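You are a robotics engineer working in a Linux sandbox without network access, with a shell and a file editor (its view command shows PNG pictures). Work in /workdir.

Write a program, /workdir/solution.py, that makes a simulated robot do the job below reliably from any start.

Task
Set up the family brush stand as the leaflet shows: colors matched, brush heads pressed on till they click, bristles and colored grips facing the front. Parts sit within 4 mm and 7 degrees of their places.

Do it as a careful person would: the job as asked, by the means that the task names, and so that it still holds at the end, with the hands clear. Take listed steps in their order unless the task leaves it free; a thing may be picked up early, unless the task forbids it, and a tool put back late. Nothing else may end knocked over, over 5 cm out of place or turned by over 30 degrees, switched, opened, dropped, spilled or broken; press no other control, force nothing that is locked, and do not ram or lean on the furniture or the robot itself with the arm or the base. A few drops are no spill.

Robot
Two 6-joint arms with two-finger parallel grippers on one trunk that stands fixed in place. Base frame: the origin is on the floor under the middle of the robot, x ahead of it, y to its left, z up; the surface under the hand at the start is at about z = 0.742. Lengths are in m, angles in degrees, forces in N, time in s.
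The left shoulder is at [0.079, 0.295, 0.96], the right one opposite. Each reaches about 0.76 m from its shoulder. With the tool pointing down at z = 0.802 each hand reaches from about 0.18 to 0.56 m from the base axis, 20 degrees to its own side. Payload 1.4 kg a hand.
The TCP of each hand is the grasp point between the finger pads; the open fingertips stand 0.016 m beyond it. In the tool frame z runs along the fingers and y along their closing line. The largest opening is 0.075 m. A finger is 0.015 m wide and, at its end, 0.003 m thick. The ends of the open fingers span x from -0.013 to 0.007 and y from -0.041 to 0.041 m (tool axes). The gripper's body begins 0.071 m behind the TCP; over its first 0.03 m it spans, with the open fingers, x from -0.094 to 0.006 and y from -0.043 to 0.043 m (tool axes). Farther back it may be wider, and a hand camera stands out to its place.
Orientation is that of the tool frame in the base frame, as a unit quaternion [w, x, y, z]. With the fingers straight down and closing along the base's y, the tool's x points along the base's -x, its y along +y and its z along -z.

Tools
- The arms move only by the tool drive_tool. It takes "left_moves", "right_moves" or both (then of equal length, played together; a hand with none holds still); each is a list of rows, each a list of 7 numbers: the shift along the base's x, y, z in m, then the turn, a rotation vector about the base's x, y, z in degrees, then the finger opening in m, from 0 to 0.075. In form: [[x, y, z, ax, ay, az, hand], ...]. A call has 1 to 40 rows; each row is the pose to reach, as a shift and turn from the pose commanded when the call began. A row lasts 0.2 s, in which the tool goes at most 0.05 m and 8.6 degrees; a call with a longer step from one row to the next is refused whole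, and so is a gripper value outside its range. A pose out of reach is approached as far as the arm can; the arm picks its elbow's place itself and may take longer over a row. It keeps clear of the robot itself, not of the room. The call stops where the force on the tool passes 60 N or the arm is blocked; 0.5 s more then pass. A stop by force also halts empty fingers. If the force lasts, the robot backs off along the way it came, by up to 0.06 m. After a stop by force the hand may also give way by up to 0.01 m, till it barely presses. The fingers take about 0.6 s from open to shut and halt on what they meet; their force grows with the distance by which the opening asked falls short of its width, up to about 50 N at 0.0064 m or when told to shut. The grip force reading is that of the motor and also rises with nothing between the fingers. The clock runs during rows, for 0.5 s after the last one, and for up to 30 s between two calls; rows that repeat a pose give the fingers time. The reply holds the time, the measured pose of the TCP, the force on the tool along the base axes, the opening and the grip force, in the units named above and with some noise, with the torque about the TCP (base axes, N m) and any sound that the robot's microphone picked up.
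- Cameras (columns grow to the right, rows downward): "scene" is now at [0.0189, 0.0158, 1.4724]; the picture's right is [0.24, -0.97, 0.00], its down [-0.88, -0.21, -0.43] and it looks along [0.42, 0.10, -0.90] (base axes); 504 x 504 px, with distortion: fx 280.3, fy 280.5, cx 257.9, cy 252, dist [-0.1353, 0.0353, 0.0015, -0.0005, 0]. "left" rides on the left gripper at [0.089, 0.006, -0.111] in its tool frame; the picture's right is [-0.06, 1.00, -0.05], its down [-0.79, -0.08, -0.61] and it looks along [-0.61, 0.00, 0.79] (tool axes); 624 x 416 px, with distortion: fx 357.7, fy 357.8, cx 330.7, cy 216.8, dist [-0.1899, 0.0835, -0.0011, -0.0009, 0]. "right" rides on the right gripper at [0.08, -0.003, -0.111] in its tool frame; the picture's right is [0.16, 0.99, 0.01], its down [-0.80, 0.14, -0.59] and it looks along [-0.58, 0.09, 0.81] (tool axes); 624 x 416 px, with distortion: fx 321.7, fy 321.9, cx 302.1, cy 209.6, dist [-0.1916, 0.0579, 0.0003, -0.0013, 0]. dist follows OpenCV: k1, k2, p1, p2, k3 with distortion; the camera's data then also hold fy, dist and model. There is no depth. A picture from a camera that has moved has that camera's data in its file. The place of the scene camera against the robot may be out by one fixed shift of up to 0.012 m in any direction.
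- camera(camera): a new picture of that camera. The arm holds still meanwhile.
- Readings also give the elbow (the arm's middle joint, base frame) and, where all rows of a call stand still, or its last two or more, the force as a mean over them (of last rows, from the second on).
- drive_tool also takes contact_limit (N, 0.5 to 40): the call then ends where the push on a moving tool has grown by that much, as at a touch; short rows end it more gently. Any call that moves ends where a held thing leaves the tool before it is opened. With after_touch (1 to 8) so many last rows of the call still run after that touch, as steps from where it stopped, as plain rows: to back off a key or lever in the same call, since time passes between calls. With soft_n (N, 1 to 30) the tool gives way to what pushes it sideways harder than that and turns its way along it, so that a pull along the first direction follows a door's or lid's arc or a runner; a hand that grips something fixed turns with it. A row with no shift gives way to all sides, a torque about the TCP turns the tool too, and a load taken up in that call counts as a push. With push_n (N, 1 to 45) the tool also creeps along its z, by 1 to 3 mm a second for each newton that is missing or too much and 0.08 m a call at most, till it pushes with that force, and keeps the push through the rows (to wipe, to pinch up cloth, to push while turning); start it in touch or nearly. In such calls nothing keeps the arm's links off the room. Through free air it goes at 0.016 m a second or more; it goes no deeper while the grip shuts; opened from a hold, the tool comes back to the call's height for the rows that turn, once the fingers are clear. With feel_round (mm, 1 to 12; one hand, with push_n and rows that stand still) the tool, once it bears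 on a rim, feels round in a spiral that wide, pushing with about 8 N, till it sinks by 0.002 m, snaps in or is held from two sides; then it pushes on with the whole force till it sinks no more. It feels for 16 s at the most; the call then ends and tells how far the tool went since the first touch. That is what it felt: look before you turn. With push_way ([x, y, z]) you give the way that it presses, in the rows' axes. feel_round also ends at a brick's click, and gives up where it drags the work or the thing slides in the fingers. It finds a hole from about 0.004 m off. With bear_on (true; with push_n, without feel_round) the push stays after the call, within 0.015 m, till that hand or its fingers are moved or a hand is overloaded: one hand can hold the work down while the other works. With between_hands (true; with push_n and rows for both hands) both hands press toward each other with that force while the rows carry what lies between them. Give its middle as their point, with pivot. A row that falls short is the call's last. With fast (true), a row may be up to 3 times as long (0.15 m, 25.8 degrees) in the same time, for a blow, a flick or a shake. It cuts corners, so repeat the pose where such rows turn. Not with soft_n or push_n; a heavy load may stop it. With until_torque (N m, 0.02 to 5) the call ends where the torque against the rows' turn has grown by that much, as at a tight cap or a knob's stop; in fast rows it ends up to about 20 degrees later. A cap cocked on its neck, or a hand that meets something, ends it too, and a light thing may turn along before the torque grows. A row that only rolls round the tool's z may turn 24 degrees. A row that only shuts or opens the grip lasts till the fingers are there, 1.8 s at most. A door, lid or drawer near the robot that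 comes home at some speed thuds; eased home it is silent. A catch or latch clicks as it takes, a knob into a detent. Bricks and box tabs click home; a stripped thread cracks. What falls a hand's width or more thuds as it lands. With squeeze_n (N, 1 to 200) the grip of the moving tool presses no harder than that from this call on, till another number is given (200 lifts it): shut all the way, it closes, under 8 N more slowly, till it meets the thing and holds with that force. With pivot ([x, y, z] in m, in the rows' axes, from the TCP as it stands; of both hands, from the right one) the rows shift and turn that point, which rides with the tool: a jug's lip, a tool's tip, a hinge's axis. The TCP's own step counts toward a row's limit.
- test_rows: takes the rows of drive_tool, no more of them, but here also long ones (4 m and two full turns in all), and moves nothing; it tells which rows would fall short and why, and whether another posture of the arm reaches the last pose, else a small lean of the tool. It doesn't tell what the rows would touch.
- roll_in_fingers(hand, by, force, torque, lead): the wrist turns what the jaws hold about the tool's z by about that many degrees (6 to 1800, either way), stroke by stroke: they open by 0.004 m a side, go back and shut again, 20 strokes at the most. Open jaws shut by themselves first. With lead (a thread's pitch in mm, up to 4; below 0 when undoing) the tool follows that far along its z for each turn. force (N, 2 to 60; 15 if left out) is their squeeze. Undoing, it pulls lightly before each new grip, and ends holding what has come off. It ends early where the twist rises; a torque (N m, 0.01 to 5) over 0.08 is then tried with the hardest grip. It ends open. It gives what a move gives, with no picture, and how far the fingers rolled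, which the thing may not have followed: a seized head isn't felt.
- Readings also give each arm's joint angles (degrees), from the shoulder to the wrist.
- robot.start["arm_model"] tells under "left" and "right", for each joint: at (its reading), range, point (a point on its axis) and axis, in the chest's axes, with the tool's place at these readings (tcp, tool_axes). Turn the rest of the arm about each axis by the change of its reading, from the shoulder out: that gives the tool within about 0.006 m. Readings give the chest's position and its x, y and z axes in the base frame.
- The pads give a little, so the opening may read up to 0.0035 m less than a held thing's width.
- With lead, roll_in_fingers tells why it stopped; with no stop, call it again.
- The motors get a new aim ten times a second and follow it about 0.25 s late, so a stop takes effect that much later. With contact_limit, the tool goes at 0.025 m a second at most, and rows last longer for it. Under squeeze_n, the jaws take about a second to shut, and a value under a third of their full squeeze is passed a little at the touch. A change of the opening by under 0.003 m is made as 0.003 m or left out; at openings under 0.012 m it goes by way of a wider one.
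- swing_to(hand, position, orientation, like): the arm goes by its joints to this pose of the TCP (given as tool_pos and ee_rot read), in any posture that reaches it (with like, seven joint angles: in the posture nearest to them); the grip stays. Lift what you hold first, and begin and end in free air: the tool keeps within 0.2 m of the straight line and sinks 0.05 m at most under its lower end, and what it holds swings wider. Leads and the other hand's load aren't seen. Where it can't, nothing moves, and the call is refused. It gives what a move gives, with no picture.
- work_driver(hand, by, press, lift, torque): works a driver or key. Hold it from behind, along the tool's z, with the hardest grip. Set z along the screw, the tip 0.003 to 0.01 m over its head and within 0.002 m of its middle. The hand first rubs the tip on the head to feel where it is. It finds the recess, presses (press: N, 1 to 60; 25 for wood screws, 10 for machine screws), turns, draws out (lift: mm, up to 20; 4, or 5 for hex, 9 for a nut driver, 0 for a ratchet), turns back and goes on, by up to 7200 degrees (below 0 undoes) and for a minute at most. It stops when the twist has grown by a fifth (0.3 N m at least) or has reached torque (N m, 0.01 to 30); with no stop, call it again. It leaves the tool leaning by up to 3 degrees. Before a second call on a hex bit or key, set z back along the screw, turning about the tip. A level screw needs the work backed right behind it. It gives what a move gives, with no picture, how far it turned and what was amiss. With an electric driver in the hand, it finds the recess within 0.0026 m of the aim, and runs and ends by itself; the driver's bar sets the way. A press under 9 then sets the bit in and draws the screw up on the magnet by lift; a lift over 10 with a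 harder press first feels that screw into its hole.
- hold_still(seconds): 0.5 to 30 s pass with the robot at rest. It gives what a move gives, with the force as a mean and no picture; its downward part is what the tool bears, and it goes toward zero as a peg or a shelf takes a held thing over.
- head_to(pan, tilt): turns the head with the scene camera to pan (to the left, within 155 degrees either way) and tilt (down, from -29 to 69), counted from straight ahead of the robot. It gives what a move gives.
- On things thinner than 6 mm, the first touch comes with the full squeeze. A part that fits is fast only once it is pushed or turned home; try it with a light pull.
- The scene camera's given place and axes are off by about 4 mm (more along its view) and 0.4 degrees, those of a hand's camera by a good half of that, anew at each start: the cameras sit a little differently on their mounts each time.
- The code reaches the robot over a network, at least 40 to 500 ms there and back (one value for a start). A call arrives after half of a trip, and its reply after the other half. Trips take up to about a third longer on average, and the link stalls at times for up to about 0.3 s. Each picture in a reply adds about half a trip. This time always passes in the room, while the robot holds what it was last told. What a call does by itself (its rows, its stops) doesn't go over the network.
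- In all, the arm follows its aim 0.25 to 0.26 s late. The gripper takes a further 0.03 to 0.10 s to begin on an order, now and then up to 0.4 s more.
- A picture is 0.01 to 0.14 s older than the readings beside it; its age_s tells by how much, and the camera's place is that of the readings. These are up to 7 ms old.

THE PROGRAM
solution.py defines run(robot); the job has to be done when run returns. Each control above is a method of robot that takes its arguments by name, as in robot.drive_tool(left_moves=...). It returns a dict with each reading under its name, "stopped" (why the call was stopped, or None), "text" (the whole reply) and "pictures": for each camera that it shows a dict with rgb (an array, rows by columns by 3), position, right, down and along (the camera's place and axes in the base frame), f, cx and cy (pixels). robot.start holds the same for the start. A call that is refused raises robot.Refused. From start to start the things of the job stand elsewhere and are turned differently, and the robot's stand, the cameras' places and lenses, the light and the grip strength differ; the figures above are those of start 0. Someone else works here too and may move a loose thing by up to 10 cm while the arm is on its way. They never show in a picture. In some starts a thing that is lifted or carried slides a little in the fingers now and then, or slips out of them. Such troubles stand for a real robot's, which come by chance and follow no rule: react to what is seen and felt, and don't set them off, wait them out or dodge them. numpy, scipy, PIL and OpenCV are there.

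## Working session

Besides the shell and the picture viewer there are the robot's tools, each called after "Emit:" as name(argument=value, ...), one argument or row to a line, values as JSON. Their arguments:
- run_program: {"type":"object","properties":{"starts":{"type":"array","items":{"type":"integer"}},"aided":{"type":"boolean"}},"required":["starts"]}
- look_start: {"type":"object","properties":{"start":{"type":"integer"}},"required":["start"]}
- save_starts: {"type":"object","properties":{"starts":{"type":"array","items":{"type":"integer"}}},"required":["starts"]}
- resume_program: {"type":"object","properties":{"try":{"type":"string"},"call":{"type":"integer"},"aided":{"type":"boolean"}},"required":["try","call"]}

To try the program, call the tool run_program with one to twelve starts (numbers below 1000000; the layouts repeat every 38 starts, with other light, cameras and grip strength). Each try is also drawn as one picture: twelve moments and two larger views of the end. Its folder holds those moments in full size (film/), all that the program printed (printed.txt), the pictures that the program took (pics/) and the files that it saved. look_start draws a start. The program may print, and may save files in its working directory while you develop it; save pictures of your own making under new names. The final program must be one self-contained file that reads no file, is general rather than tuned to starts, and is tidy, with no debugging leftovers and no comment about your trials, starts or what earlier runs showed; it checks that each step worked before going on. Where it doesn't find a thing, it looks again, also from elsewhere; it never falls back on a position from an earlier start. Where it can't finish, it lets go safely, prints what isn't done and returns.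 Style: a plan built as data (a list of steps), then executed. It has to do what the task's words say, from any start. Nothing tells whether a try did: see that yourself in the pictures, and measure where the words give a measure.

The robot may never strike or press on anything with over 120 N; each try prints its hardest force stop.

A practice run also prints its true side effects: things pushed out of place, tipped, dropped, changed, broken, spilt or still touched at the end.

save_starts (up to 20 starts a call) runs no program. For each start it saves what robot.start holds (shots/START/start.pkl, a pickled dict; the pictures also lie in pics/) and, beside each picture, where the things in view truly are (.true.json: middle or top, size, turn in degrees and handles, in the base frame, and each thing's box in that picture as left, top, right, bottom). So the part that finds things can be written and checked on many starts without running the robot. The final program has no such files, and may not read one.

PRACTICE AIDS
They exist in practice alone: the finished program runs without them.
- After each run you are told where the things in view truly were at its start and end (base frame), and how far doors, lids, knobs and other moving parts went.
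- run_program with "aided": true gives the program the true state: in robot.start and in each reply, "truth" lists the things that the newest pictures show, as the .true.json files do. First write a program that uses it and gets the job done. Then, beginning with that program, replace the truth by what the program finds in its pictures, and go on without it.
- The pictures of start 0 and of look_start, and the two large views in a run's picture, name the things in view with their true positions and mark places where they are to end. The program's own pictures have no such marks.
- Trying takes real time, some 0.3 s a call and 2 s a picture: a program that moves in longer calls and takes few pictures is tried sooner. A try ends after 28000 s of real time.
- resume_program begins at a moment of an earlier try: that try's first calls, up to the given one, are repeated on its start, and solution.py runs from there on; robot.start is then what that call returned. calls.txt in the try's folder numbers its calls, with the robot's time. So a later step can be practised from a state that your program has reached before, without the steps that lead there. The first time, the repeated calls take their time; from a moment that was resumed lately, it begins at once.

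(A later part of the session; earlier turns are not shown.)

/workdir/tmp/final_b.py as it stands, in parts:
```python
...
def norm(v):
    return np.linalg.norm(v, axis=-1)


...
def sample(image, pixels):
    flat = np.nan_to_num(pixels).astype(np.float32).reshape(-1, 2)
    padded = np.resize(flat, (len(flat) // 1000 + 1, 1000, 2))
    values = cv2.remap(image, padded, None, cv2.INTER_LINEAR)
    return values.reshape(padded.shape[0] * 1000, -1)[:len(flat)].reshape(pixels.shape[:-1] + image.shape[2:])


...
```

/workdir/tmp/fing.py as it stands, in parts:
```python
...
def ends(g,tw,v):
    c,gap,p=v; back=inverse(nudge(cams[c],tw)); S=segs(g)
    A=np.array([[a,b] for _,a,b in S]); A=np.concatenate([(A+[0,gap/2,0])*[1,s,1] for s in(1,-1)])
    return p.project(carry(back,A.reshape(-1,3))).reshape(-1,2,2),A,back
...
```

View /workdir/tmp/a.png

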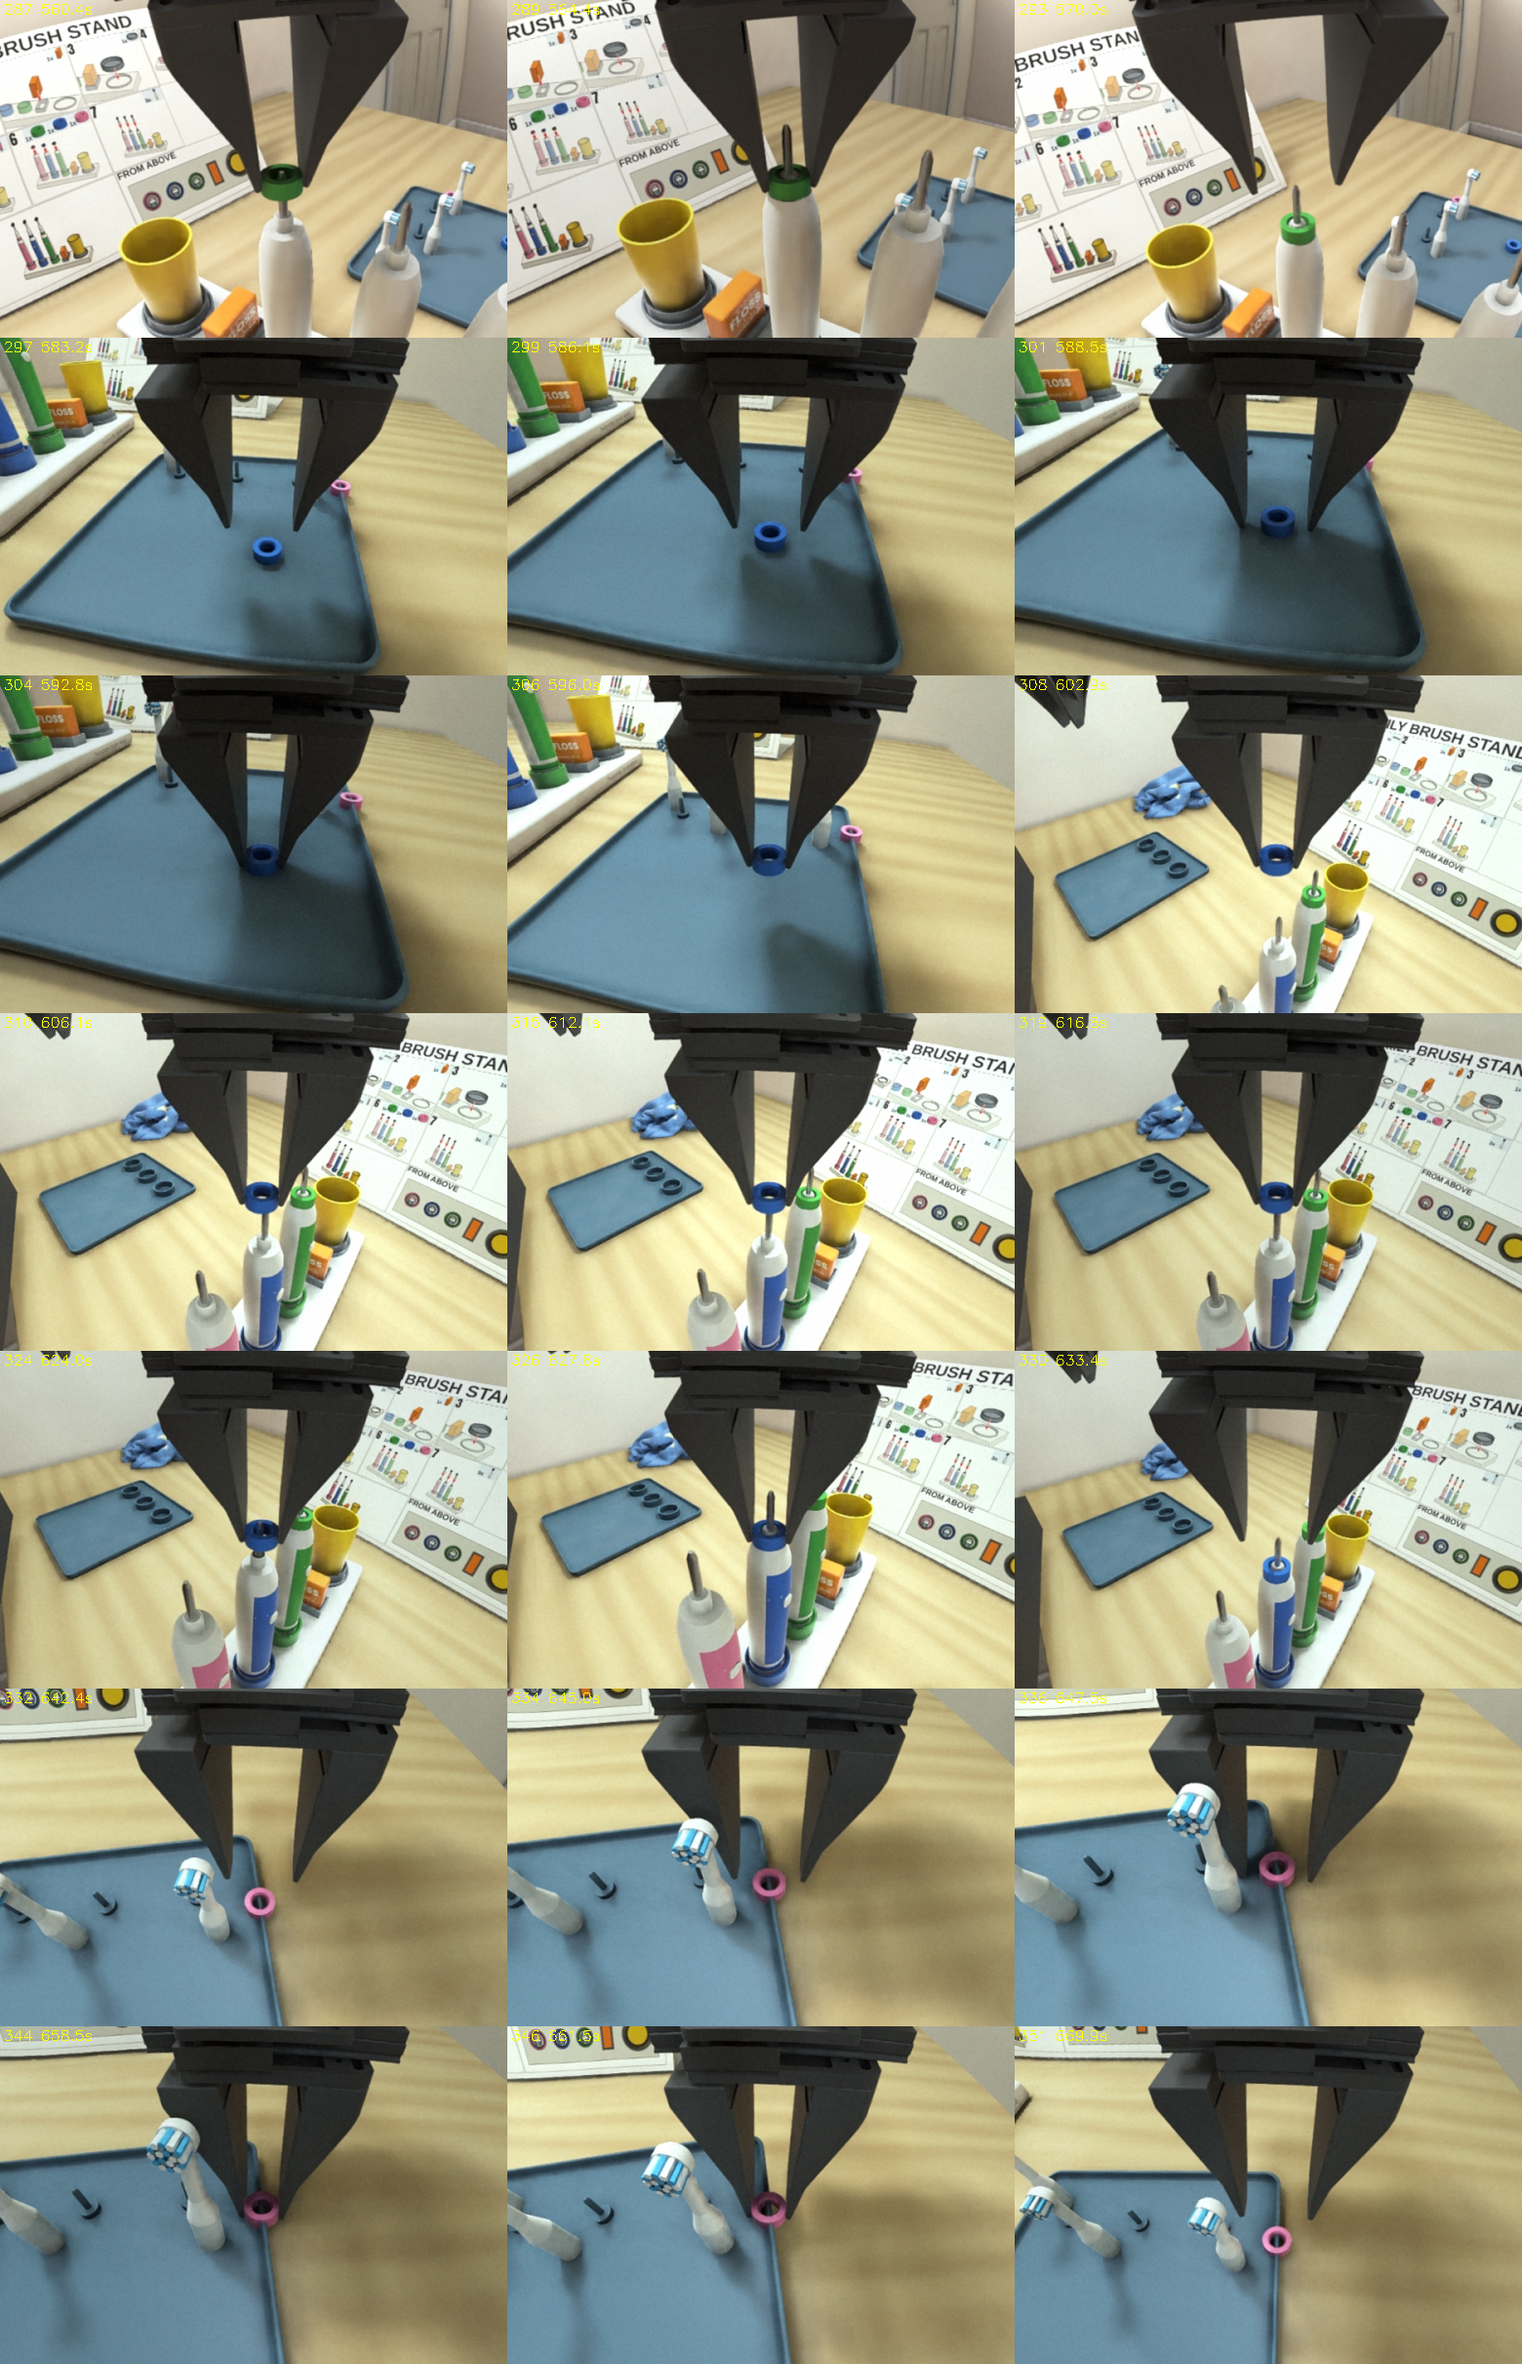

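```bash
cd /workdir && cat > tmp/ends.py <<'EOF'
import cv2,glob,sys,numpy as np
rows=[]
for s in sys.argv[2:]:
    d=f'/workdir/runs/{sys.argv[1]}_start{s}'
    P=sorted(glob.glob(d+'/pics/*.png'),key=lambda f:int(f.split('/')[-1].split('_')[0]))
    ims=[cv2.resize(cv2.imread(f)[::-1,::-1],(384,256),interpolation=cv2.INTER_AREA) for f in (P[-6],P[-5],P[-4],P[-3])]
    r=np.hstack(ims); cv2.putText(r,s,(3,18),0,.6,(0,255,255),2); rows.append(r)
cv2.imwrite('/workdir/tmp/ends.png',np.vstack(rows))
EOF
python3 tmp/ends.py 071 45487 63179 81371 38269 54099 80922; python3 -c "
import random; print(random.SystemRandom().sample(range(100000,1000000),10))"
```

```text
[486078, 652143, 126855, 623398, 605057, 628460, 897160, 822091, 914485, 505050]
```

View /workdir/tmp/ends.png

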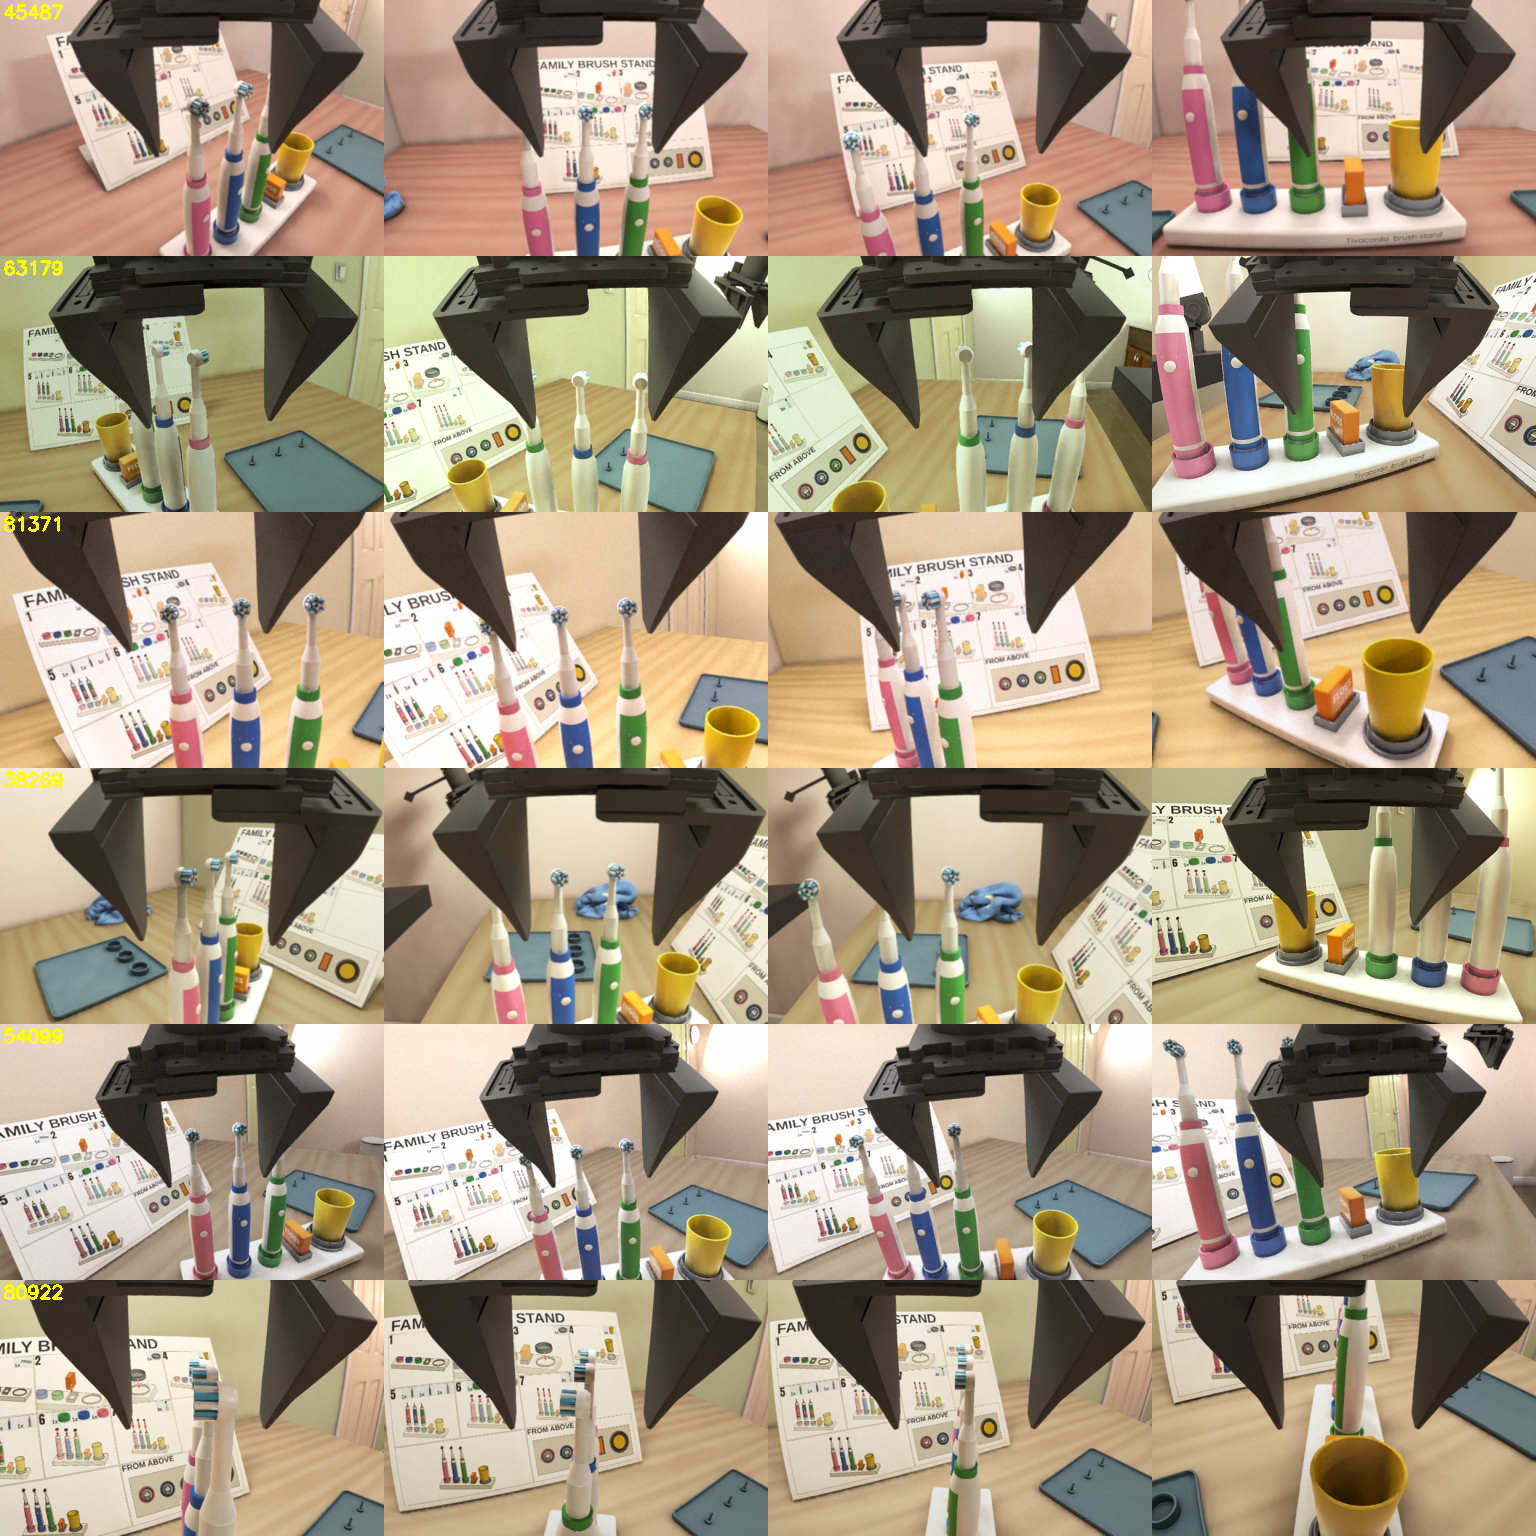

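Emit:
run_program(
  starts=[486078,652143,126855,623398,605057,628460,897160,822091,914485,505050],
)

```text
start 486078: the program ran to its end; ended at 1672 s after 734 calls; force stops 0; side effects: none; picture: runs/072_start486078/film.png
truly, at the start (base frame, m): family brush stand middle [0.5, 0.098, 0.761], turned 149.0 degrees; pink toothbrush handle middle [0.524, 0.353, 0.828], turned -162.0 degrees; pink ring middle [0.493, -0.223, 0.748], turned 64.0 degrees; blue toothbrush handle middle [0.527, 0.413, 0.828], turned 143.0 degrees; green toothbrush handle middle [0.522, 0.293, 0.828], turned -94.0 degrees; green ring middle [0.471, -0.172, 0.748], turned 4.0 degrees; floss box middle [0.456, 0.389, 0.767], turned 2.0 degrees; gray drip saucer middle [0.432, -0.287, 0.751], turned -98.0 degrees; yellow rinsing cup middle [0.406, 0.316, 0.784], turned 64.0 degrees; brush head middle [0.514, -0.159, 0.78], turned -88.0 degrees; brush head middle [0.544, -0.206, 0.784], turned -115.0 degrees; brush head middle [0.547, -0.283, 0.78], turned -98.0 degrees; handle tray middle [0.46, 0.356, 0.748], turned -93.0 degrees; brush head tray middle [0.481, -0.214, 0.752], turned -84.0 degrees
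truly, at the end (base frame, m): family brush stand middle [0.5, 0.098, 0.761], turned 149.0 degrees; pink toothbrush handle middle [0.595, 0.04, 0.848], turned 149.0 degrees; pink ring middle [0.595, 0.04, 0.906], turned 77.0 degrees; blue toothbrush handle middle [0.55, 0.067, 0.848], turned 150.0 degrees; blue ring middle [0.55, 0.067, 0.906], turned -91.0 degrees; green toothbrush handle middle [0.506, 0.095, 0.848], turned 148.0 degrees; green ring middle [0.506, 0.095, 0.905], turned 31.0 degrees; floss box middle [0.466, 0.12, 0.787], turned -31.0 degrees; gray drip saucer middle [0.41, 0.152, 0.771], turned -18.0 degrees; yellow rinsing cup middle [0.41, 0.153, 0.808], turned 32.0 degrees; brush head middle [0.596, 0.041, 0.946], turned 146.0 degrees; brush head middle [0.551, 0.068, 0.946], turned 144.0 degrees; brush head middle [0.507, 0.096, 0.946], turned 149.0 degrees; handle tray middle [0.458, 0.356, 0.748], turned -93.0 degrees; brush head tray middle [0.48, -0.21, 0.752], turned -83.0 degrees

start 652143: the program ran to its end; ended at 1730 s after 760 calls; force stops 0; side effects: none; picture: runs/072_start652143/film.png
truly, at the start (base frame, m): family brush stand middle [0.527, 0.076, 0.755], turned -130.0 degrees; pink toothbrush handle middle [0.534, 0.358, 0.822], turned 174.0 degrees; pink ring middle [0.44, -0.259, 0.742], turned 108.0 degrees; blue toothbrush handle middle [0.53, 0.418, 0.822], turned -147.0 degrees; blue ring middle [0.501, -0.159, 0.742], turned -31.0 degrees; green toothbrush handle middle [0.539, 0.298, 0.822], turned -29.0 degrees; green ring middle [0.464, -0.214, 0.742], turned 88.0 degrees; floss box middle [0.379, 0.382, 0.761], turned 1.0 degrees; gray drip saucer middle [0.414, -0.152,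 0.746], turned 83.0 degrees; yellow rinsing cup middle [0.424, 0.319, 0.778], turned -81.0 degrees; brush head middle [0.546, -0.139, 0.775], turned -128.0 degrees; brush head middle [0.545, -0.209, 0.779], turned -71.0 degrees; brush head middle [0.518, -0.279, 0.775], turned -101.0 degrees; handle tray middle [0.47, 0.353, 0.742], turned -85.0 degrees; brush head tray middle [0.484, -0.19, 0.746], turned -106.0 degrees
truly, at the end (base frame, m): family brush stand middle [0.527, 0.076, 0.755], turned -130.0 degrees; pink toothbrush handle middle [0.599, 0.161, 0.842], turned -129.0 degrees; blue toothbrush handle middle [0.565, 0.122, 0.842], turned -130.0 degrees; blue ring middle [0.566, 0.122, 0.9], turned -13.0 degrees; green toothbrush handle middle [0.533, 0.082, 0.842], turned -130.0 degrees; green ring middle [0.533, 0.083, 0.9], turned 110.0 degrees; floss box middle [0.501, 0.045, 0.781], turned -130.0 degrees; gray drip saucer middle [0.46, -0.004, 0.766], turned 124.0 degrees; yellow rinsing cup middle [0.461, -0.002, 0.802], turned -118.0 degrees; brush head middle [0.598, 0.162, 0.941], turned -130.0 degrees; brush head middle [0.564, 0.123, 0.941], turned -130.0 degrees; brush head middle [0.532, 0.083, 0.941], turned -130.0 degrees; handle tray middle [0.468, 0.352, 0.742], turned -85.0 degrees; brush head tray middle [0.485, -0.191, 0.746], turned -106.0 degrees

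start 126855: the program ran to its end; ended at 1217 s after 583 calls; force stops 0; side effects: none; picture: runs/072_start126855/film.png
truly, at the start (base frame, m): family brush stand middle [0.413, 0.082, 0.77], turned -71.0 degrees; pink toothbrush handle middle [0.383, 0.293, 0.837], turned 179.0 degrees; pink ring middle [0.285, -0.357, 0.753], turned 120.0 degrees; blue toothbrush handle middle [0.384, 0.353, 0.837], turned 111.0 degrees; blue ring middle [0.377, -0.302, 0.757], turned 40.0 degrees; green toothbrush handle middle [0.384, 0.413, 0.837], turned 113.0 degrees; green ring middle [0.378, -0.15, 0.757], turned 150.0 degrees; floss box middle [0.261, 0.395, 0.776], turned -125.0 degrees; gray drip saucer middle [0.307, -0.25, 0.76], turned -86.0 degrees; yellow rinsing cup middle [0.256, 0.318, 0.793], turned -117.0 degrees; brush head middle [0.421, -0.168, 0.794], turned -89.0 degrees; brush head middle [0.422, -0.227, 0.794], turned -89.0 degrees; brush head middle [0.444, -0.28, 0.79], turned -89.0 degrees; handle tray middle [0.319, 0.354, 0.757], turned -91.0 degrees; brush head tray middle [0.358, -0.229, 0.761], turned -89.0 degrees; toothbrush leaflet middle [0.711, 0.093, 0.881], turned -90.0 degrees
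truly, at the end (base frame, m): family brush stand middle [0.413, 0.082, 0.77], turned -71.0 degrees; pink toothbrush handle middle [0.375, 0.188, 0.857], turned -71.0 degrees; blue toothbrush handle middle [0.393, 0.139, 0.857], turned -70.0 degrees; blue ring middle [0.393, 0.14, 0.915], turned 170.0 degrees; green toothbrush handle middle [0.41, 0.09, 0.857], turned -72.0 degrees; green ring middle [0.41, 0.09, 0.915], turned -166.0 degrees; floss box middle [0.425, 0.044, 0.796], turned 109.0 degrees; gray drip saucer middle [0.447, -0.017, 0.78], turned -45.0 degrees; yellow rinsing cup middle [0.447, -0.016, 0.817], turned -130.0 degrees; brush head middle [0.408, 0.09, 0.956], turned -71.0 degrees; brush head middle [0.391, 0.139, 0.956], turned -67.0 degrees; brush head middle [0.374, 0.188, 0.956], turned -72.0 degrees; handle tray middle [0.319, 0.354, 0.757], turned -91.0 degrees; brush head tray middle [0.364, -0.229, 0.761], turned -89.0 degrees; blue pajama top middle [0.529, 0.599, 0.778], its own corners (two of the hem, then the upper outer ends) [[0.553, 0.609, 0.761], [0.53, 0.617, 0.75], [0.464, 0.683, 0.75], [0.562, 0.5, 0.764]], the middle of its top edge [0.479, 0.577, 0.75], 22% lying open

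start 623398: the program ran to its end; ended at 1378 s after 662 calls; force stops 0; side effects: none; picture: runs/072_start623398/film.png
truly, at the start (base frame, m): family brush stand middle [0.526, 0.127, 0.766], turned -23.0 degrees; pink ring middle [0.439, -0.304, 0.749], turned 3.0 degrees; blue toothbrush handle middle [0.526, 0.308, 0.833], turned -37.0 degrees; blue ring middle [0.446, -0.218, 0.753], turned 14.0 degrees; green toothbrush handle middle [0.527, 0.428, 0.833], turned 163.0 degrees; green ring middle [0.476, -0.092, 0.753], turned -37.0 degrees; floss box middle [0.382, 0.384, 0.772], turned 12.0 degrees; gray drip saucer middle [0.391, -0.18, 0.757], turned -103.0 degrees; yellow rinsing cup middle [0.409, 0.311, 0.789], turned 84.0 degrees; brush head middle [0.52, -0.101, 0.79], turned -86.0 degrees; brush head middle [0.525, -0.16, 0.79], turned -134.0 degrees; brush head middle [0.528, -0.221, 0.79], turned -86.0 degrees; handle tray middle [0.462, 0.369, 0.753], turned -91.0 degrees; brush head tray middle [0.461, -0.165, 0.757], turned -86.0 degrees
truly, at the end (base frame, m): family brush stand middle [0.526, 0.127, 0.766], turned -23.0 degrees; pink toothbrush handle middle [0.423, 0.172, 0.853], turned -26.0 degrees; blue toothbrush handle middle [0.471, 0.151, 0.853], turned -24.0 degrees; green toothbrush handle middle [0.518, 0.13, 0.853], turned -25.0 degrees; green ring middle [0.518, 0.13, 0.911], turned -24.0 degrees; floss box middle [0.563, 0.112, 0.792], turned -24.0 degrees; gray drip saucer middle [0.621, 0.086, 0.777], turned -125.0 degrees; yellow rinsing cup middle [0.619, 0.087, 0.813], turned 53.0 degrees; brush head middle [0.517, 0.129, 0.952], turned -25.0 degrees; brush head middle [0.47, 0.149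, 0.952], turned -25.0 degrees; brush head middle [0.422, 0.17, 0.952], turned -23.0 degrees; handle tray middle [0.461, 0.369, 0.753], turned -91.0 degrees; brush head tray middle [0.462, -0.167, 0.757], turned -86.0 degrees

start 605057: the program ran to its end; ended at 1238 s after 688 calls; force stops 0; side effects: none; picture: runs/072_start605057/film.png
truly, at the start (base frame, m): family brush stand middle [0.456, -0.032, 0.758], turned -46.0 degrees; pink toothbrush handle middle [0.418, 0.316, 0.825], turned 27.0 degrees; pink ring middle [0.37, -0.408, 0.741], turned 171.0 degrees; blue toothbrush handle middle [0.397, 0.372, 0.825], turned 141.0 degrees; blue ring middle [0.404, -0.208, 0.745], turned -149.0 degrees; green toothbrush handle middle [0.439, 0.26, 0.825], turned -62.0 degrees; green ring middle [0.329, -0.348, 0.745], turned 136.0 degrees; floss box middle [0.308, 0.34, 0.764], turned -26.0 degrees; gray drip saucer middle [0.326, -0.297, 0.748], turned 46.0 degrees; yellow rinsing cup middle [0.337, 0.259, 0.781], turned -34.0 degrees; brush head middle [0.472, -0.186, 0.778], turned -98.0 degrees; brush head middle [0.485, -0.254, 0.778], turned -108.0 degrees; brush head middle [0.452, -0.317, 0.778], turned -64.0 degrees; brush head tray middle [0.4, -0.277, 0.749], turned -83.0 degrees; handle tray middle [0.357, 0.293, 0.745], turned -69.0 degrees
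truly, at the end (base frame, m): family brush stand middle [0.456, -0.032, 0.758], turned -46.0 degrees; pink toothbrush handle middle [0.379, 0.049, 0.845], turned -45.0 degrees; pink ring middle [0.379, 0.049, 0.903], turned -62.0 degrees; blue toothbrush handle middle [0.413, 0.011, 0.845], turned -48.0 degrees; blue ring middle [0.413, 0.012, 0.903], turned 167.0 degrees; green toothbrush handle middle [0.45, -0.025, 0.845], turned -47.0 degrees; floss box middle [0.483, -0.06, 0.784], turned 134.0 degrees; gray drip saucer middle [0.526, -0.107, 0.768], turned -2.0 degrees; yellow rinsing cup middle [0.526, -0.107, 0.805], turned -74.0 degrees; brush head middle [0.448, -0.026, 0.944], turned -45.0 degrees; brush head middle [0.412, 0.01, 0.944], turned -48.0 degrees; brush head middle [0.378, 0.048, 0.943], turned -47.0 degrees; handle tray middle [0.356, 0.293, 0.745], turned -69.0 degrees; brush head tray middle [0.405, -0.279, 0.749], turned -84.0 degrees; blue pajama top middle [0.537, 0.554, 0.766], its own corners (two of the hem, then the upper outer ends) [[0.561, 0.565, 0.749], [0.537, 0.572, 0.738], [0.469, 0.636, 0.738], [0.572, 0.457, 0.752]], the middle of its top edge [0.487, 0.531, 0.738], 22% lying open

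start 628460: the program ran to its end; ended at 1105 s after 521 calls; force stops 0; side effects: none; picture: runs/072_start628460/film.png
truly, at the start (base frame, m): family brush stand middle [0.408, 0.075, 0.77], turned 31.0 degrees; pink toothbrush handle middle [0.431, 0.297, 0.837], turned 70.0 degrees; pink ring middle [0.415, -0.352, 0.753], turned 72.0 degrees; blue toothbrush handle middle [0.45, 0.415, 0.837], turned -118.0 degrees; blue ring middle [0.316, -0.172, 0.757], turned 49.0 degrees; green toothbrush handle middle [0.44, 0.356, 0.837], turned -58.0 degrees; green ring middle [0.361, -0.181, 0.757], turned 73.0 degrees; floss box middle [0.297, 0.421, 0.776], turned 161.0 degrees; gray drip saucer middle [0.288, -0.23, 0.76], turned 151.0 degrees; yellow rinsing cup middle [0.35, 0.318, 0.793], turned -54.0 degrees; brush head middle [0.404, -0.183, 0.79], turned -83.0 degrees; brush head middle [0.416, -0.217, 0.794], turned -145.0 degrees; brush head middle [0.429, -0.277, 0.79], turned -74.0 degrees; brush head tray middle [0.352, -0.215, 0.761], turned -93.0 degrees; handle tray middle [0.376, 0.366, 0.757], turned -99.0 degrees
truly, at the end (base frame, m): family brush stand middle [0.408, 0.075, 0.77], turned 31.0 degrees; pink toothbrush handle middle [0.312, 0.018, 0.857], turned 32.0 degrees; blue toothbrush handle middle [0.357, 0.045, 0.857], turned 32.0 degrees; green toothbrush handle middle [0.401, 0.071, 0.857], turned 30.0 degrees; green ring middle [0.402, 0.071, 0.915], turned 113.0 degrees; floss box middle [0.443, 0.096, 0.796], turned 31.0 degrees; gray drip saucer middle [0.497, 0.129, 0.78], turned -144.0 degrees; yellow rinsing cup middle [0.497, 0.13, 0.817], turned -76.0 degrees; brush head middle [0.402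, 0.07, 0.956], turned 30.0 degrees; brush head middle [0.357, 0.044, 0.956], turned 30.0 degrees; brush head middle [0.313, 0.017, 0.956], turned 33.0 degrees; handle tray middle [0.375, 0.366, 0.757], turned -99.0 degrees; brush head tray middle [0.352, -0.215, 0.761], turned -92.0 degrees; blue pajama top middle [0.573, 0.598, 0.779], its own corners (two of the hem, then the upper outer ends) [[0.598, 0.606, 0.761], [0.576, 0.616, 0.75], [0.514, 0.686, 0.75], [0.599, 0.497, 0.765]], the middle of its top edge [0.522, 0.58, 0.75], 22% lying open

start 897160: the program ran to its end; ended at 1336 s after 664 calls; force stops 0; side effects: none; picture: runs/072_start897160/film.png
truly, at the start (base frame, m): family brush stand middle [0.481, 0.23, 0.758], turned 31.0 degrees; pink toothbrush handle middle [0.464, 0.416, 0.825], turned 42.0 degrees; pink ring middle [0.424, -0.055, 0.745], turned -173.0 degrees; blue toothbrush handle middle [0.47, 0.476, 0.825], turned -46.0 degrees; blue ring middle [0.415, -0.178, 0.745], turned -124.0 degrees; green toothbrush handle middle [0.459, 0.356, 0.825], turned -162.0 degrees; green ring middle [0.427, -0.098, 0.745], turned 142.0 degrees; floss box middle [0.34, 0.497, 0.764], turned -162.0 degrees; gray drip saucer middle [0.365, -0.097, 0.748], turned 45.0 degrees; yellow rinsing cup middle [0.373, 0.379, 0.781], turned 28.0 degrees; brush head middle [0.492, -0.038, 0.777], turned -104.0 degrees; brush head middle [0.512, -0.125, 0.777], turned -107.0 degrees; brush head middle [0.474, -0.163, 0.777], turned -104.0 degrees; handle tray middle [0.4, 0.422, 0.745], turned -96.0 degrees; brush head tray middle [0.437, -0.103, 0.749], turned -93.0 degrees
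truly, at the end (base frame, m): family brush stand middle [0.481, 0.23, 0.758], turned 31.0 degrees; pink toothbrush handle middle [0.384, 0.174, 0.845], turned 29.0 degrees; blue toothbrush handle middle [0.429, 0.2, 0.845], turned 29.0 degrees; blue ring middle [0.43, 0.2, 0.903], turned -52.0 degrees; green toothbrush handle middle [0.474, 0.227, 0.845], turned 31.0 degrees; green ring middle [0.474, 0.227, 0.903], turned -174.0 degrees; floss box middle [0.515, 0.251, 0.784], turned -150.0 degrees; gray drip saucer middle [0.57, 0.283, 0.768], turned 67.0 degrees; yellow rinsing cup middle [0.57, 0.284, 0.805], turned 9.0 degrees; brush head middle [0.475, 0.226, 0.943], turned 31.0 degrees; brush head middle [0.43, 0.198, 0.943], turned 31.0 degrees; brush head middle [0.385, 0.173, 0.944], turned 30.0 degrees; handle tray middle [0.4, 0.422, 0.745], turned -96.0 degrees

start 822091: the program ran to its end; ended at 1741 s after 875 calls; force stops 0; side effects: none; picture: runs/072_start822091/film.png
truly, at the start (base frame, m): family brush stand middle [0.557, -0.058, 0.759], turned -97.0 degrees; pink toothbrush handle middle [0.592, 0.316, 0.826], turned 87.0 degrees; pink ring middle [0.455, -0.278, 0.746], turned -94.0 degrees; blue ring middle [0.45, -0.336, 0.746], turned -65.0 degrees; green toothbrush handle middle [0.621, 0.199, 0.826], turned -28.0 degrees; green ring middle [0.544, -0.436, 0.746], turned 79.0 degrees; floss box middle [0.495, 0.268, 0.765], turned 149.0 degrees; gray drip saucer middle [0.396, -0.33, 0.749], turned -115.0 degrees; yellow rinsing cup middle [0.526, 0.192, 0.782], turned 137.0 degrees; brush head middle [0.515, -0.29, 0.782], turned -66.0 degrees; brush head middle [0.515, -0.351, 0.782], turned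 -58.0 degrees; brush head middle [0.515, -0.41, 0.782], turned -90.0 degrees; brush head tray middle [0.452, -0.35, 0.75], turned -90.0 degrees; handle tray middle [0.544, 0.242, 0.746], turned -76.0 degrees
truly, at the end (base frame, m): family brush stand middle [0.554, -0.059, 0.759], turned -97.0 degrees; pink toothbrush handle middle [0.567, 0.053, 0.846], turned -98.0 degrees; pink ring middle [0.568, 0.053, 0.904], turned -119.0 degrees; blue toothbrush handle middle [0.562, 0.001, 0.846], turned -96.0 degrees; blue ring middle [0.562, 0.001, 0.904], turned -22.0 degrees; green toothbrush handle middle [0.555, -0.051, 0.846], turned -98.0 degrees; green ring middle [0.555, -0.051, 0.904], turned 114.0 degrees; floss box middle [0.549, -0.098, 0.785], turned 83.0 degrees; gray drip saucer middle [0.54, -0.162, 0.769], turned -55.0 degrees; yellow rinsing cup middle [0.54, -0.162, 0.806], turned 117.0 degrees; brush head middle [0.566, 0.053, 0.944], turned -95.0 degrees; brush head middle [0.56, 0.001, 0.944], turned -97.0 degrees; brush head middle [0.554, -0.051, 0.944], turned -97.0 degrees; brush head tray middle [0.453, -0.347, 0.75], turned -89.0 degrees; handle tray middle [0.542, 0.242, 0.746], turned -76.0 degrees

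start 914485: the program ran to its end; ended at 1185 s after 645 calls; force stops 0; side effects: none; picture: runs/072_start914485/film.png
truly, at the start (base frame, m): family brush stand middle [0.466, 0.158, 0.753], turned -170.0 degrees; pink toothbrush handle middle [0.486, 0.362, 0.82], turned -172.0 degrees; pink ring middle [0.375, -0.175, 0.74], turned 91.0 degrees; blue toothbrush handle middle [0.466, 0.419, 0.82], turned 86.0 degrees; blue ring middle [0.306, -0.201, 0.74], turned 103.0 degrees; green toothbrush handle middle [0.446, 0.476, 0.82], turned 123.0 degrees; green ring middle [0.393, -0.112, 0.74], turned 93.0 degrees; floss box middle [0.337, 0.404, 0.759], turned 121.0 degrees; gray drip saucer middle [0.473, -0.296, 0.74], turned -82.0 degrees; yellow rinsing cup middle [0.37, 0.331, 0.776], turned 92.0 degrees; brush head middle [0.456, -0.092, 0.777], turned -85.0 degrees; brush head middle [0.462, -0.153, 0.777], turned -53.0 degrees; brush head middle [0.45, -0.193, 0.773], turned -65.0 degrees; handle tray middle [0.405, 0.398, 0.74], turned -71.0 degrees; brush head tray middle [0.398, -0.157, 0.744], turned -85.0 degrees
truly, at the end (base frame, m): family brush stand middle [0.466, 0.158, 0.753], turned -170.0 degrees; pink toothbrush handle middle [0.576, 0.178, 0.84], turned -169.0 degrees; pink ring middle [0.576, 0.178, 0.898], turned 139.0 degrees; blue toothbrush handle middle [0.524, 0.169, 0.84], turned -170.0 degrees; blue ring middle [0.525, 0.169, 0.898], turned 178.0 degrees; green toothbrush handle middle [0.473, 0.159, 0.84], turned -171.0 degrees; green ring middle [0.473, 0.16, 0.898], turned 116.0 degrees; floss box middle [0.426, 0.151, 0.779], turned 11.0 degrees; gray drip saucer middle [0.363, 0.14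, 0.764], turned 5.0 degrees; yellow rinsing cup middle [0.362, 0.139, 0.8], turned 64.0 degrees; brush head middle [0.575, 0.179, 0.939], turned -170.0 degrees; brush head middle [0.524, 0.17, 0.939], turned -170.0 degrees; brush head middle [0.473, 0.161, 0.939], turned -172.0 degrees; handle tray middle [0.404, 0.398, 0.74], turned -71.0 degrees; brush head tray middle [0.4, -0.159, 0.744], turned -85.0 degrees

start 505050: the program ran to its end; ended at 1493 s after 717 calls; force stops 0; side effects: none; picture: runs/072_start505050/film.png
truly, at the start (base frame, m): family brush stand middle [0.433, 0.026, 0.766], turned 112.0 degrees; pink toothbrush handle middle [0.418, 0.235, 0.833], turned 128.0 degrees; pink ring middle [0.401, -0.399, 0.749], turned -76.0 degrees; blue toothbrush handle middle [0.42, 0.295, 0.833], turned -10.0 degrees; blue ring middle [0.268, -0.337, 0.753], turned 18.0 degrees; green toothbrush handle middle [0.422, 0.355, 0.833], turned -146.0 degrees; green ring middle [0.359, -0.205, 0.753], turned 50.0 degrees; floss box middle [0.337, 0.329, 0.772], turned 111.0 degrees; gray drip saucer middle [0.272, -0.263, 0.756], turned -180.0 degrees; yellow rinsing cup middle [0.301, 0.269, 0.789], turned -142.0 degrees; brush head middle [0.404, -0.206, 0.79], turned -95.0 degrees; brush head middle [0.399, -0.266, 0.79], turned -95.0 degrees; brush head middle [0.394, -0.326, 0.79], turned -95.0 degrees; brush head tray middle [0.336, -0.261, 0.757], turned -95.0 degrees; handle tray middle [0.355, 0.297, 0.753], turned -92.0 degrees
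truly, at the end (base frame, m): family brush stand middle [0.432, 0.025, 0.766], turned 111.0 degrees; pink toothbrush handle middle [0.473, -0.08, 0.853], turned 112.0 degrees; pink ring middle [0.473, -0.08, 0.911], turned 22.0 degrees; blue toothbrush handle middle [0.454, -0.03, 0.853], turned 112.0 degrees; blue ring middle [0.455, -0.03, 0.911], turned -38.0 degrees; green toothbrush handle middle [0.435, 0.018, 0.853], turned 109.0 degrees; green ring middle [0.436, 0.018, 0.911], turned 80.0 degrees; floss box middle [0.418, 0.063, 0.792], turned -69.0 degrees; gray drip saucer middle [0.395, 0.122, 0.776], turned -143.0 degrees; yellow rinsing cup middle [0.394, 0.122, 0.813], turned -160.0 degrees; brush head middle [0.474, -0.079, 0.952], turned 111.0 degrees; brush head middle [0.455, -0.03, 0.952], turned 111.0 degrees; brush head middle [0.437, 0.018, 0.952], turned 109.0 degrees; handle tray middle [0.354, 0.295, 0.753], turned -92.0 degrees; brush head tray middle [0.339, -0.262, 0.757], turned -95.0 degrees; blue pajama top middle [0.608, 0.534, 0.774], its own corners (two of the hem, then the upper outer ends) [[0.633, 0.542, 0.757], [0.612, 0.552, 0.746], [0.555, 0.626, 0.746], [0.627, 0.433, 0.76]], the middle of its top edge [0.556, 0.52, 0.746], 22% lying open
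```

```bash
cd /workdir && cat > tmp/m.py <<'EOF'
import numpy as np
# stand; handles p,b,g; heads p,b,g; floss; saucer; cup  (x, y, z mm, yaw)
D={486078:[(500,98,761,149),(595,40,848,149),(550,67,848,150),(506,95,848,148),(596,41,946,146),(551,68,946,144),(507,96,946,149),(466,120,787,-31),(410,152,771),(410,153,808)],
652143:[(527,76,755,-130),(599,161,842,-129),(565,122,842,-130),(533,82,842,-130),(598,162,941,-130),(564,123,941,-130),(532,83,941,-130),(501,45,781,-130),(460,-4,766),(461,-2,802)],
126855:[(413,82,770,-71),(375,188,857,-71),(393,139,857,-70),(410,90,857,-72),(374,188,956,-72),(391,139,956,-67),(408,90,956,-71),(425,44,796,109),(447,-17,780),(447,-16,817)],
623398:[(526,127,766,-23),(423,172,853,-26),(471,151,853,-24),(518,130,853,-25),(422,170,952,-23),(470,149,952,-25),(517,129,952,-25),(563,112,792,-24),(621,86,777),(619,87,813)],
605057:[(456,-32,758,-46),(379,49,845,-45),(413,11,845,-48),(450,-25,845,-47),(378,48,943,-47),(412,10,944,-48),(448,-26,944,-45),(483,-60,784,134),(526,-107,768),(526,-107,805)],
628460:[(408,75,770,31),(312,18,857,32),(357,45,857,32),(401,71,857,30),(313,17,956,33),(357,44,956,30),(402,70,956,30),(443,96,796,31),(497,129,780),(497,130,817)],
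897160:[(481,230,758,31),(384,174,845,29),(429,200,845,29),(474,227,845,31),(385,173,944,30),(430,198,943,31),(475,226,943,31),(515,251,784,-150),(570,283,768),(570,284,805)],
822091:[(554,-59,759,-97),(567,53,846,-98),(562,1,846,-96),(555,-51,846,-98),(566,53,944,-95),(560,1,944,-97),(554,-51,944,-97),(549,-98,785,83),(540,-162,769),(540,-162,806)],
914485:[(466,158,753,-170),(576,178,840,-169),(524,169,840,-170),(473,159,840,-171),(575,179,939,-170),(524,170,939,-170),(473,161,939,-172),(426,151,779,11),(363,140,764),(362,139,800)],
505050:[(432,25,766,111),(473,-80,853,112),(454,-30,853,112),(435,18,853,109),(474,-79,952,111),(455,-30,952,111),(437,18,952,109),(418,63,792,-69),(395,122,776),(394,122,813)]}
G=[(-112,0,87),(-60,0,87),(-8,0,87),(-112,-1.5,185.6),(-60,-1.5,185.6),(-8,-1.5,185.6),(40,0,26),(104,0,10.4),(104,0,47)]
for s,(st,*P) in D.items():
    c,n=np.cos(np.radians(st[3])),np.sin(np.radians(st[3])); R=np.array([[c,n,0],[-n,c,0],[0,0,1]])
    print(s,'worst mm %.1f'%max(np.linalg.norm(R@np.subtract(p[:3],st[:3])-g) for p,g in zip(P,G)),'worst deg',max(abs((p[3]-st[3]+m/2)%m-m/2) for p,m in zip(P,[360]*6+[180])))
EOF
python3 tmp/m.py; for d in runs/071_* runs/072_*; do echo $d printed:$(wc -c < $d/printed.txt) $(grep swing_to $d/calls.txt | awk '{print $1"@"$2}'); done
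python3 - <<'EOF'
import cv2,glob,numpy as np
rows=[]
for r in ('072_start652143','072_start126855','072_start623398','072_start605057','072_start628460','072_start897160','071_start80922'):
    P=sorted(glob.glob(f'/workdir/runs/{r}/pics/*.png'),key=lambda f:int(f.split('/')[-1].split('_')[0]))
    im=np.hstack([cv2.resize(cv2.imread(P[k])[::-1,::-1],(384,256),interpolation=cv2.INTER_AREA) for k in (-16,-12,-5,-4)]); cv2.putText(im,r,(3,18),0,.6,(0,255,255),2); rows.append(im)
cv2.imwrite('/workdir/tmp/ends.png',np.vstack(rows))
EOF
```

```text
486078 worst mm 1.7 worst deg 5.0
652143 worst mm 1.9 worst deg 1.0
126855 worst mm 1.5 worst deg 4.0
623398 worst mm 2.8 worst deg 3.0
605057 worst mm 2.3 worst deg 2.0
628460 worst mm 1.4 worst deg 2.0
897160 worst mm 2.2 worst deg 2.0
822091 worst mm 1.4 worst deg 2.0
914485 worst mm 1.8 worst deg 2.0
505050 worst mm 1.1 worst deg 2.0
runs/071_start38269 printed:0 639@1147.8
runs/071_start45487 printed:0
runs/071_start52368 printed:0 745@1460.4 918@1875.8
runs/071_start54099 printed:0
runs/071_start59231 printed:0
runs/071_start63179 printed:0
runs/071_start80922 printed:0
runs/071_start81371 printed:0
runs/071_start86025 printed:240
runs/071_start97615 printed:240
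runs/072_start126855 printed:0
runs/072_start486078 printed:0
runs/072_start505050 printed:0
runs/072_start605057 printed:0
runs/072_start623398 printed:0
runs/072_start628460 printed:0
runs/072_start652143 printed:0 709@1579.0
runs/072_start822091 printed:0
runs/072_start897160 printed:0
runs/072_start914485 printed:0
```

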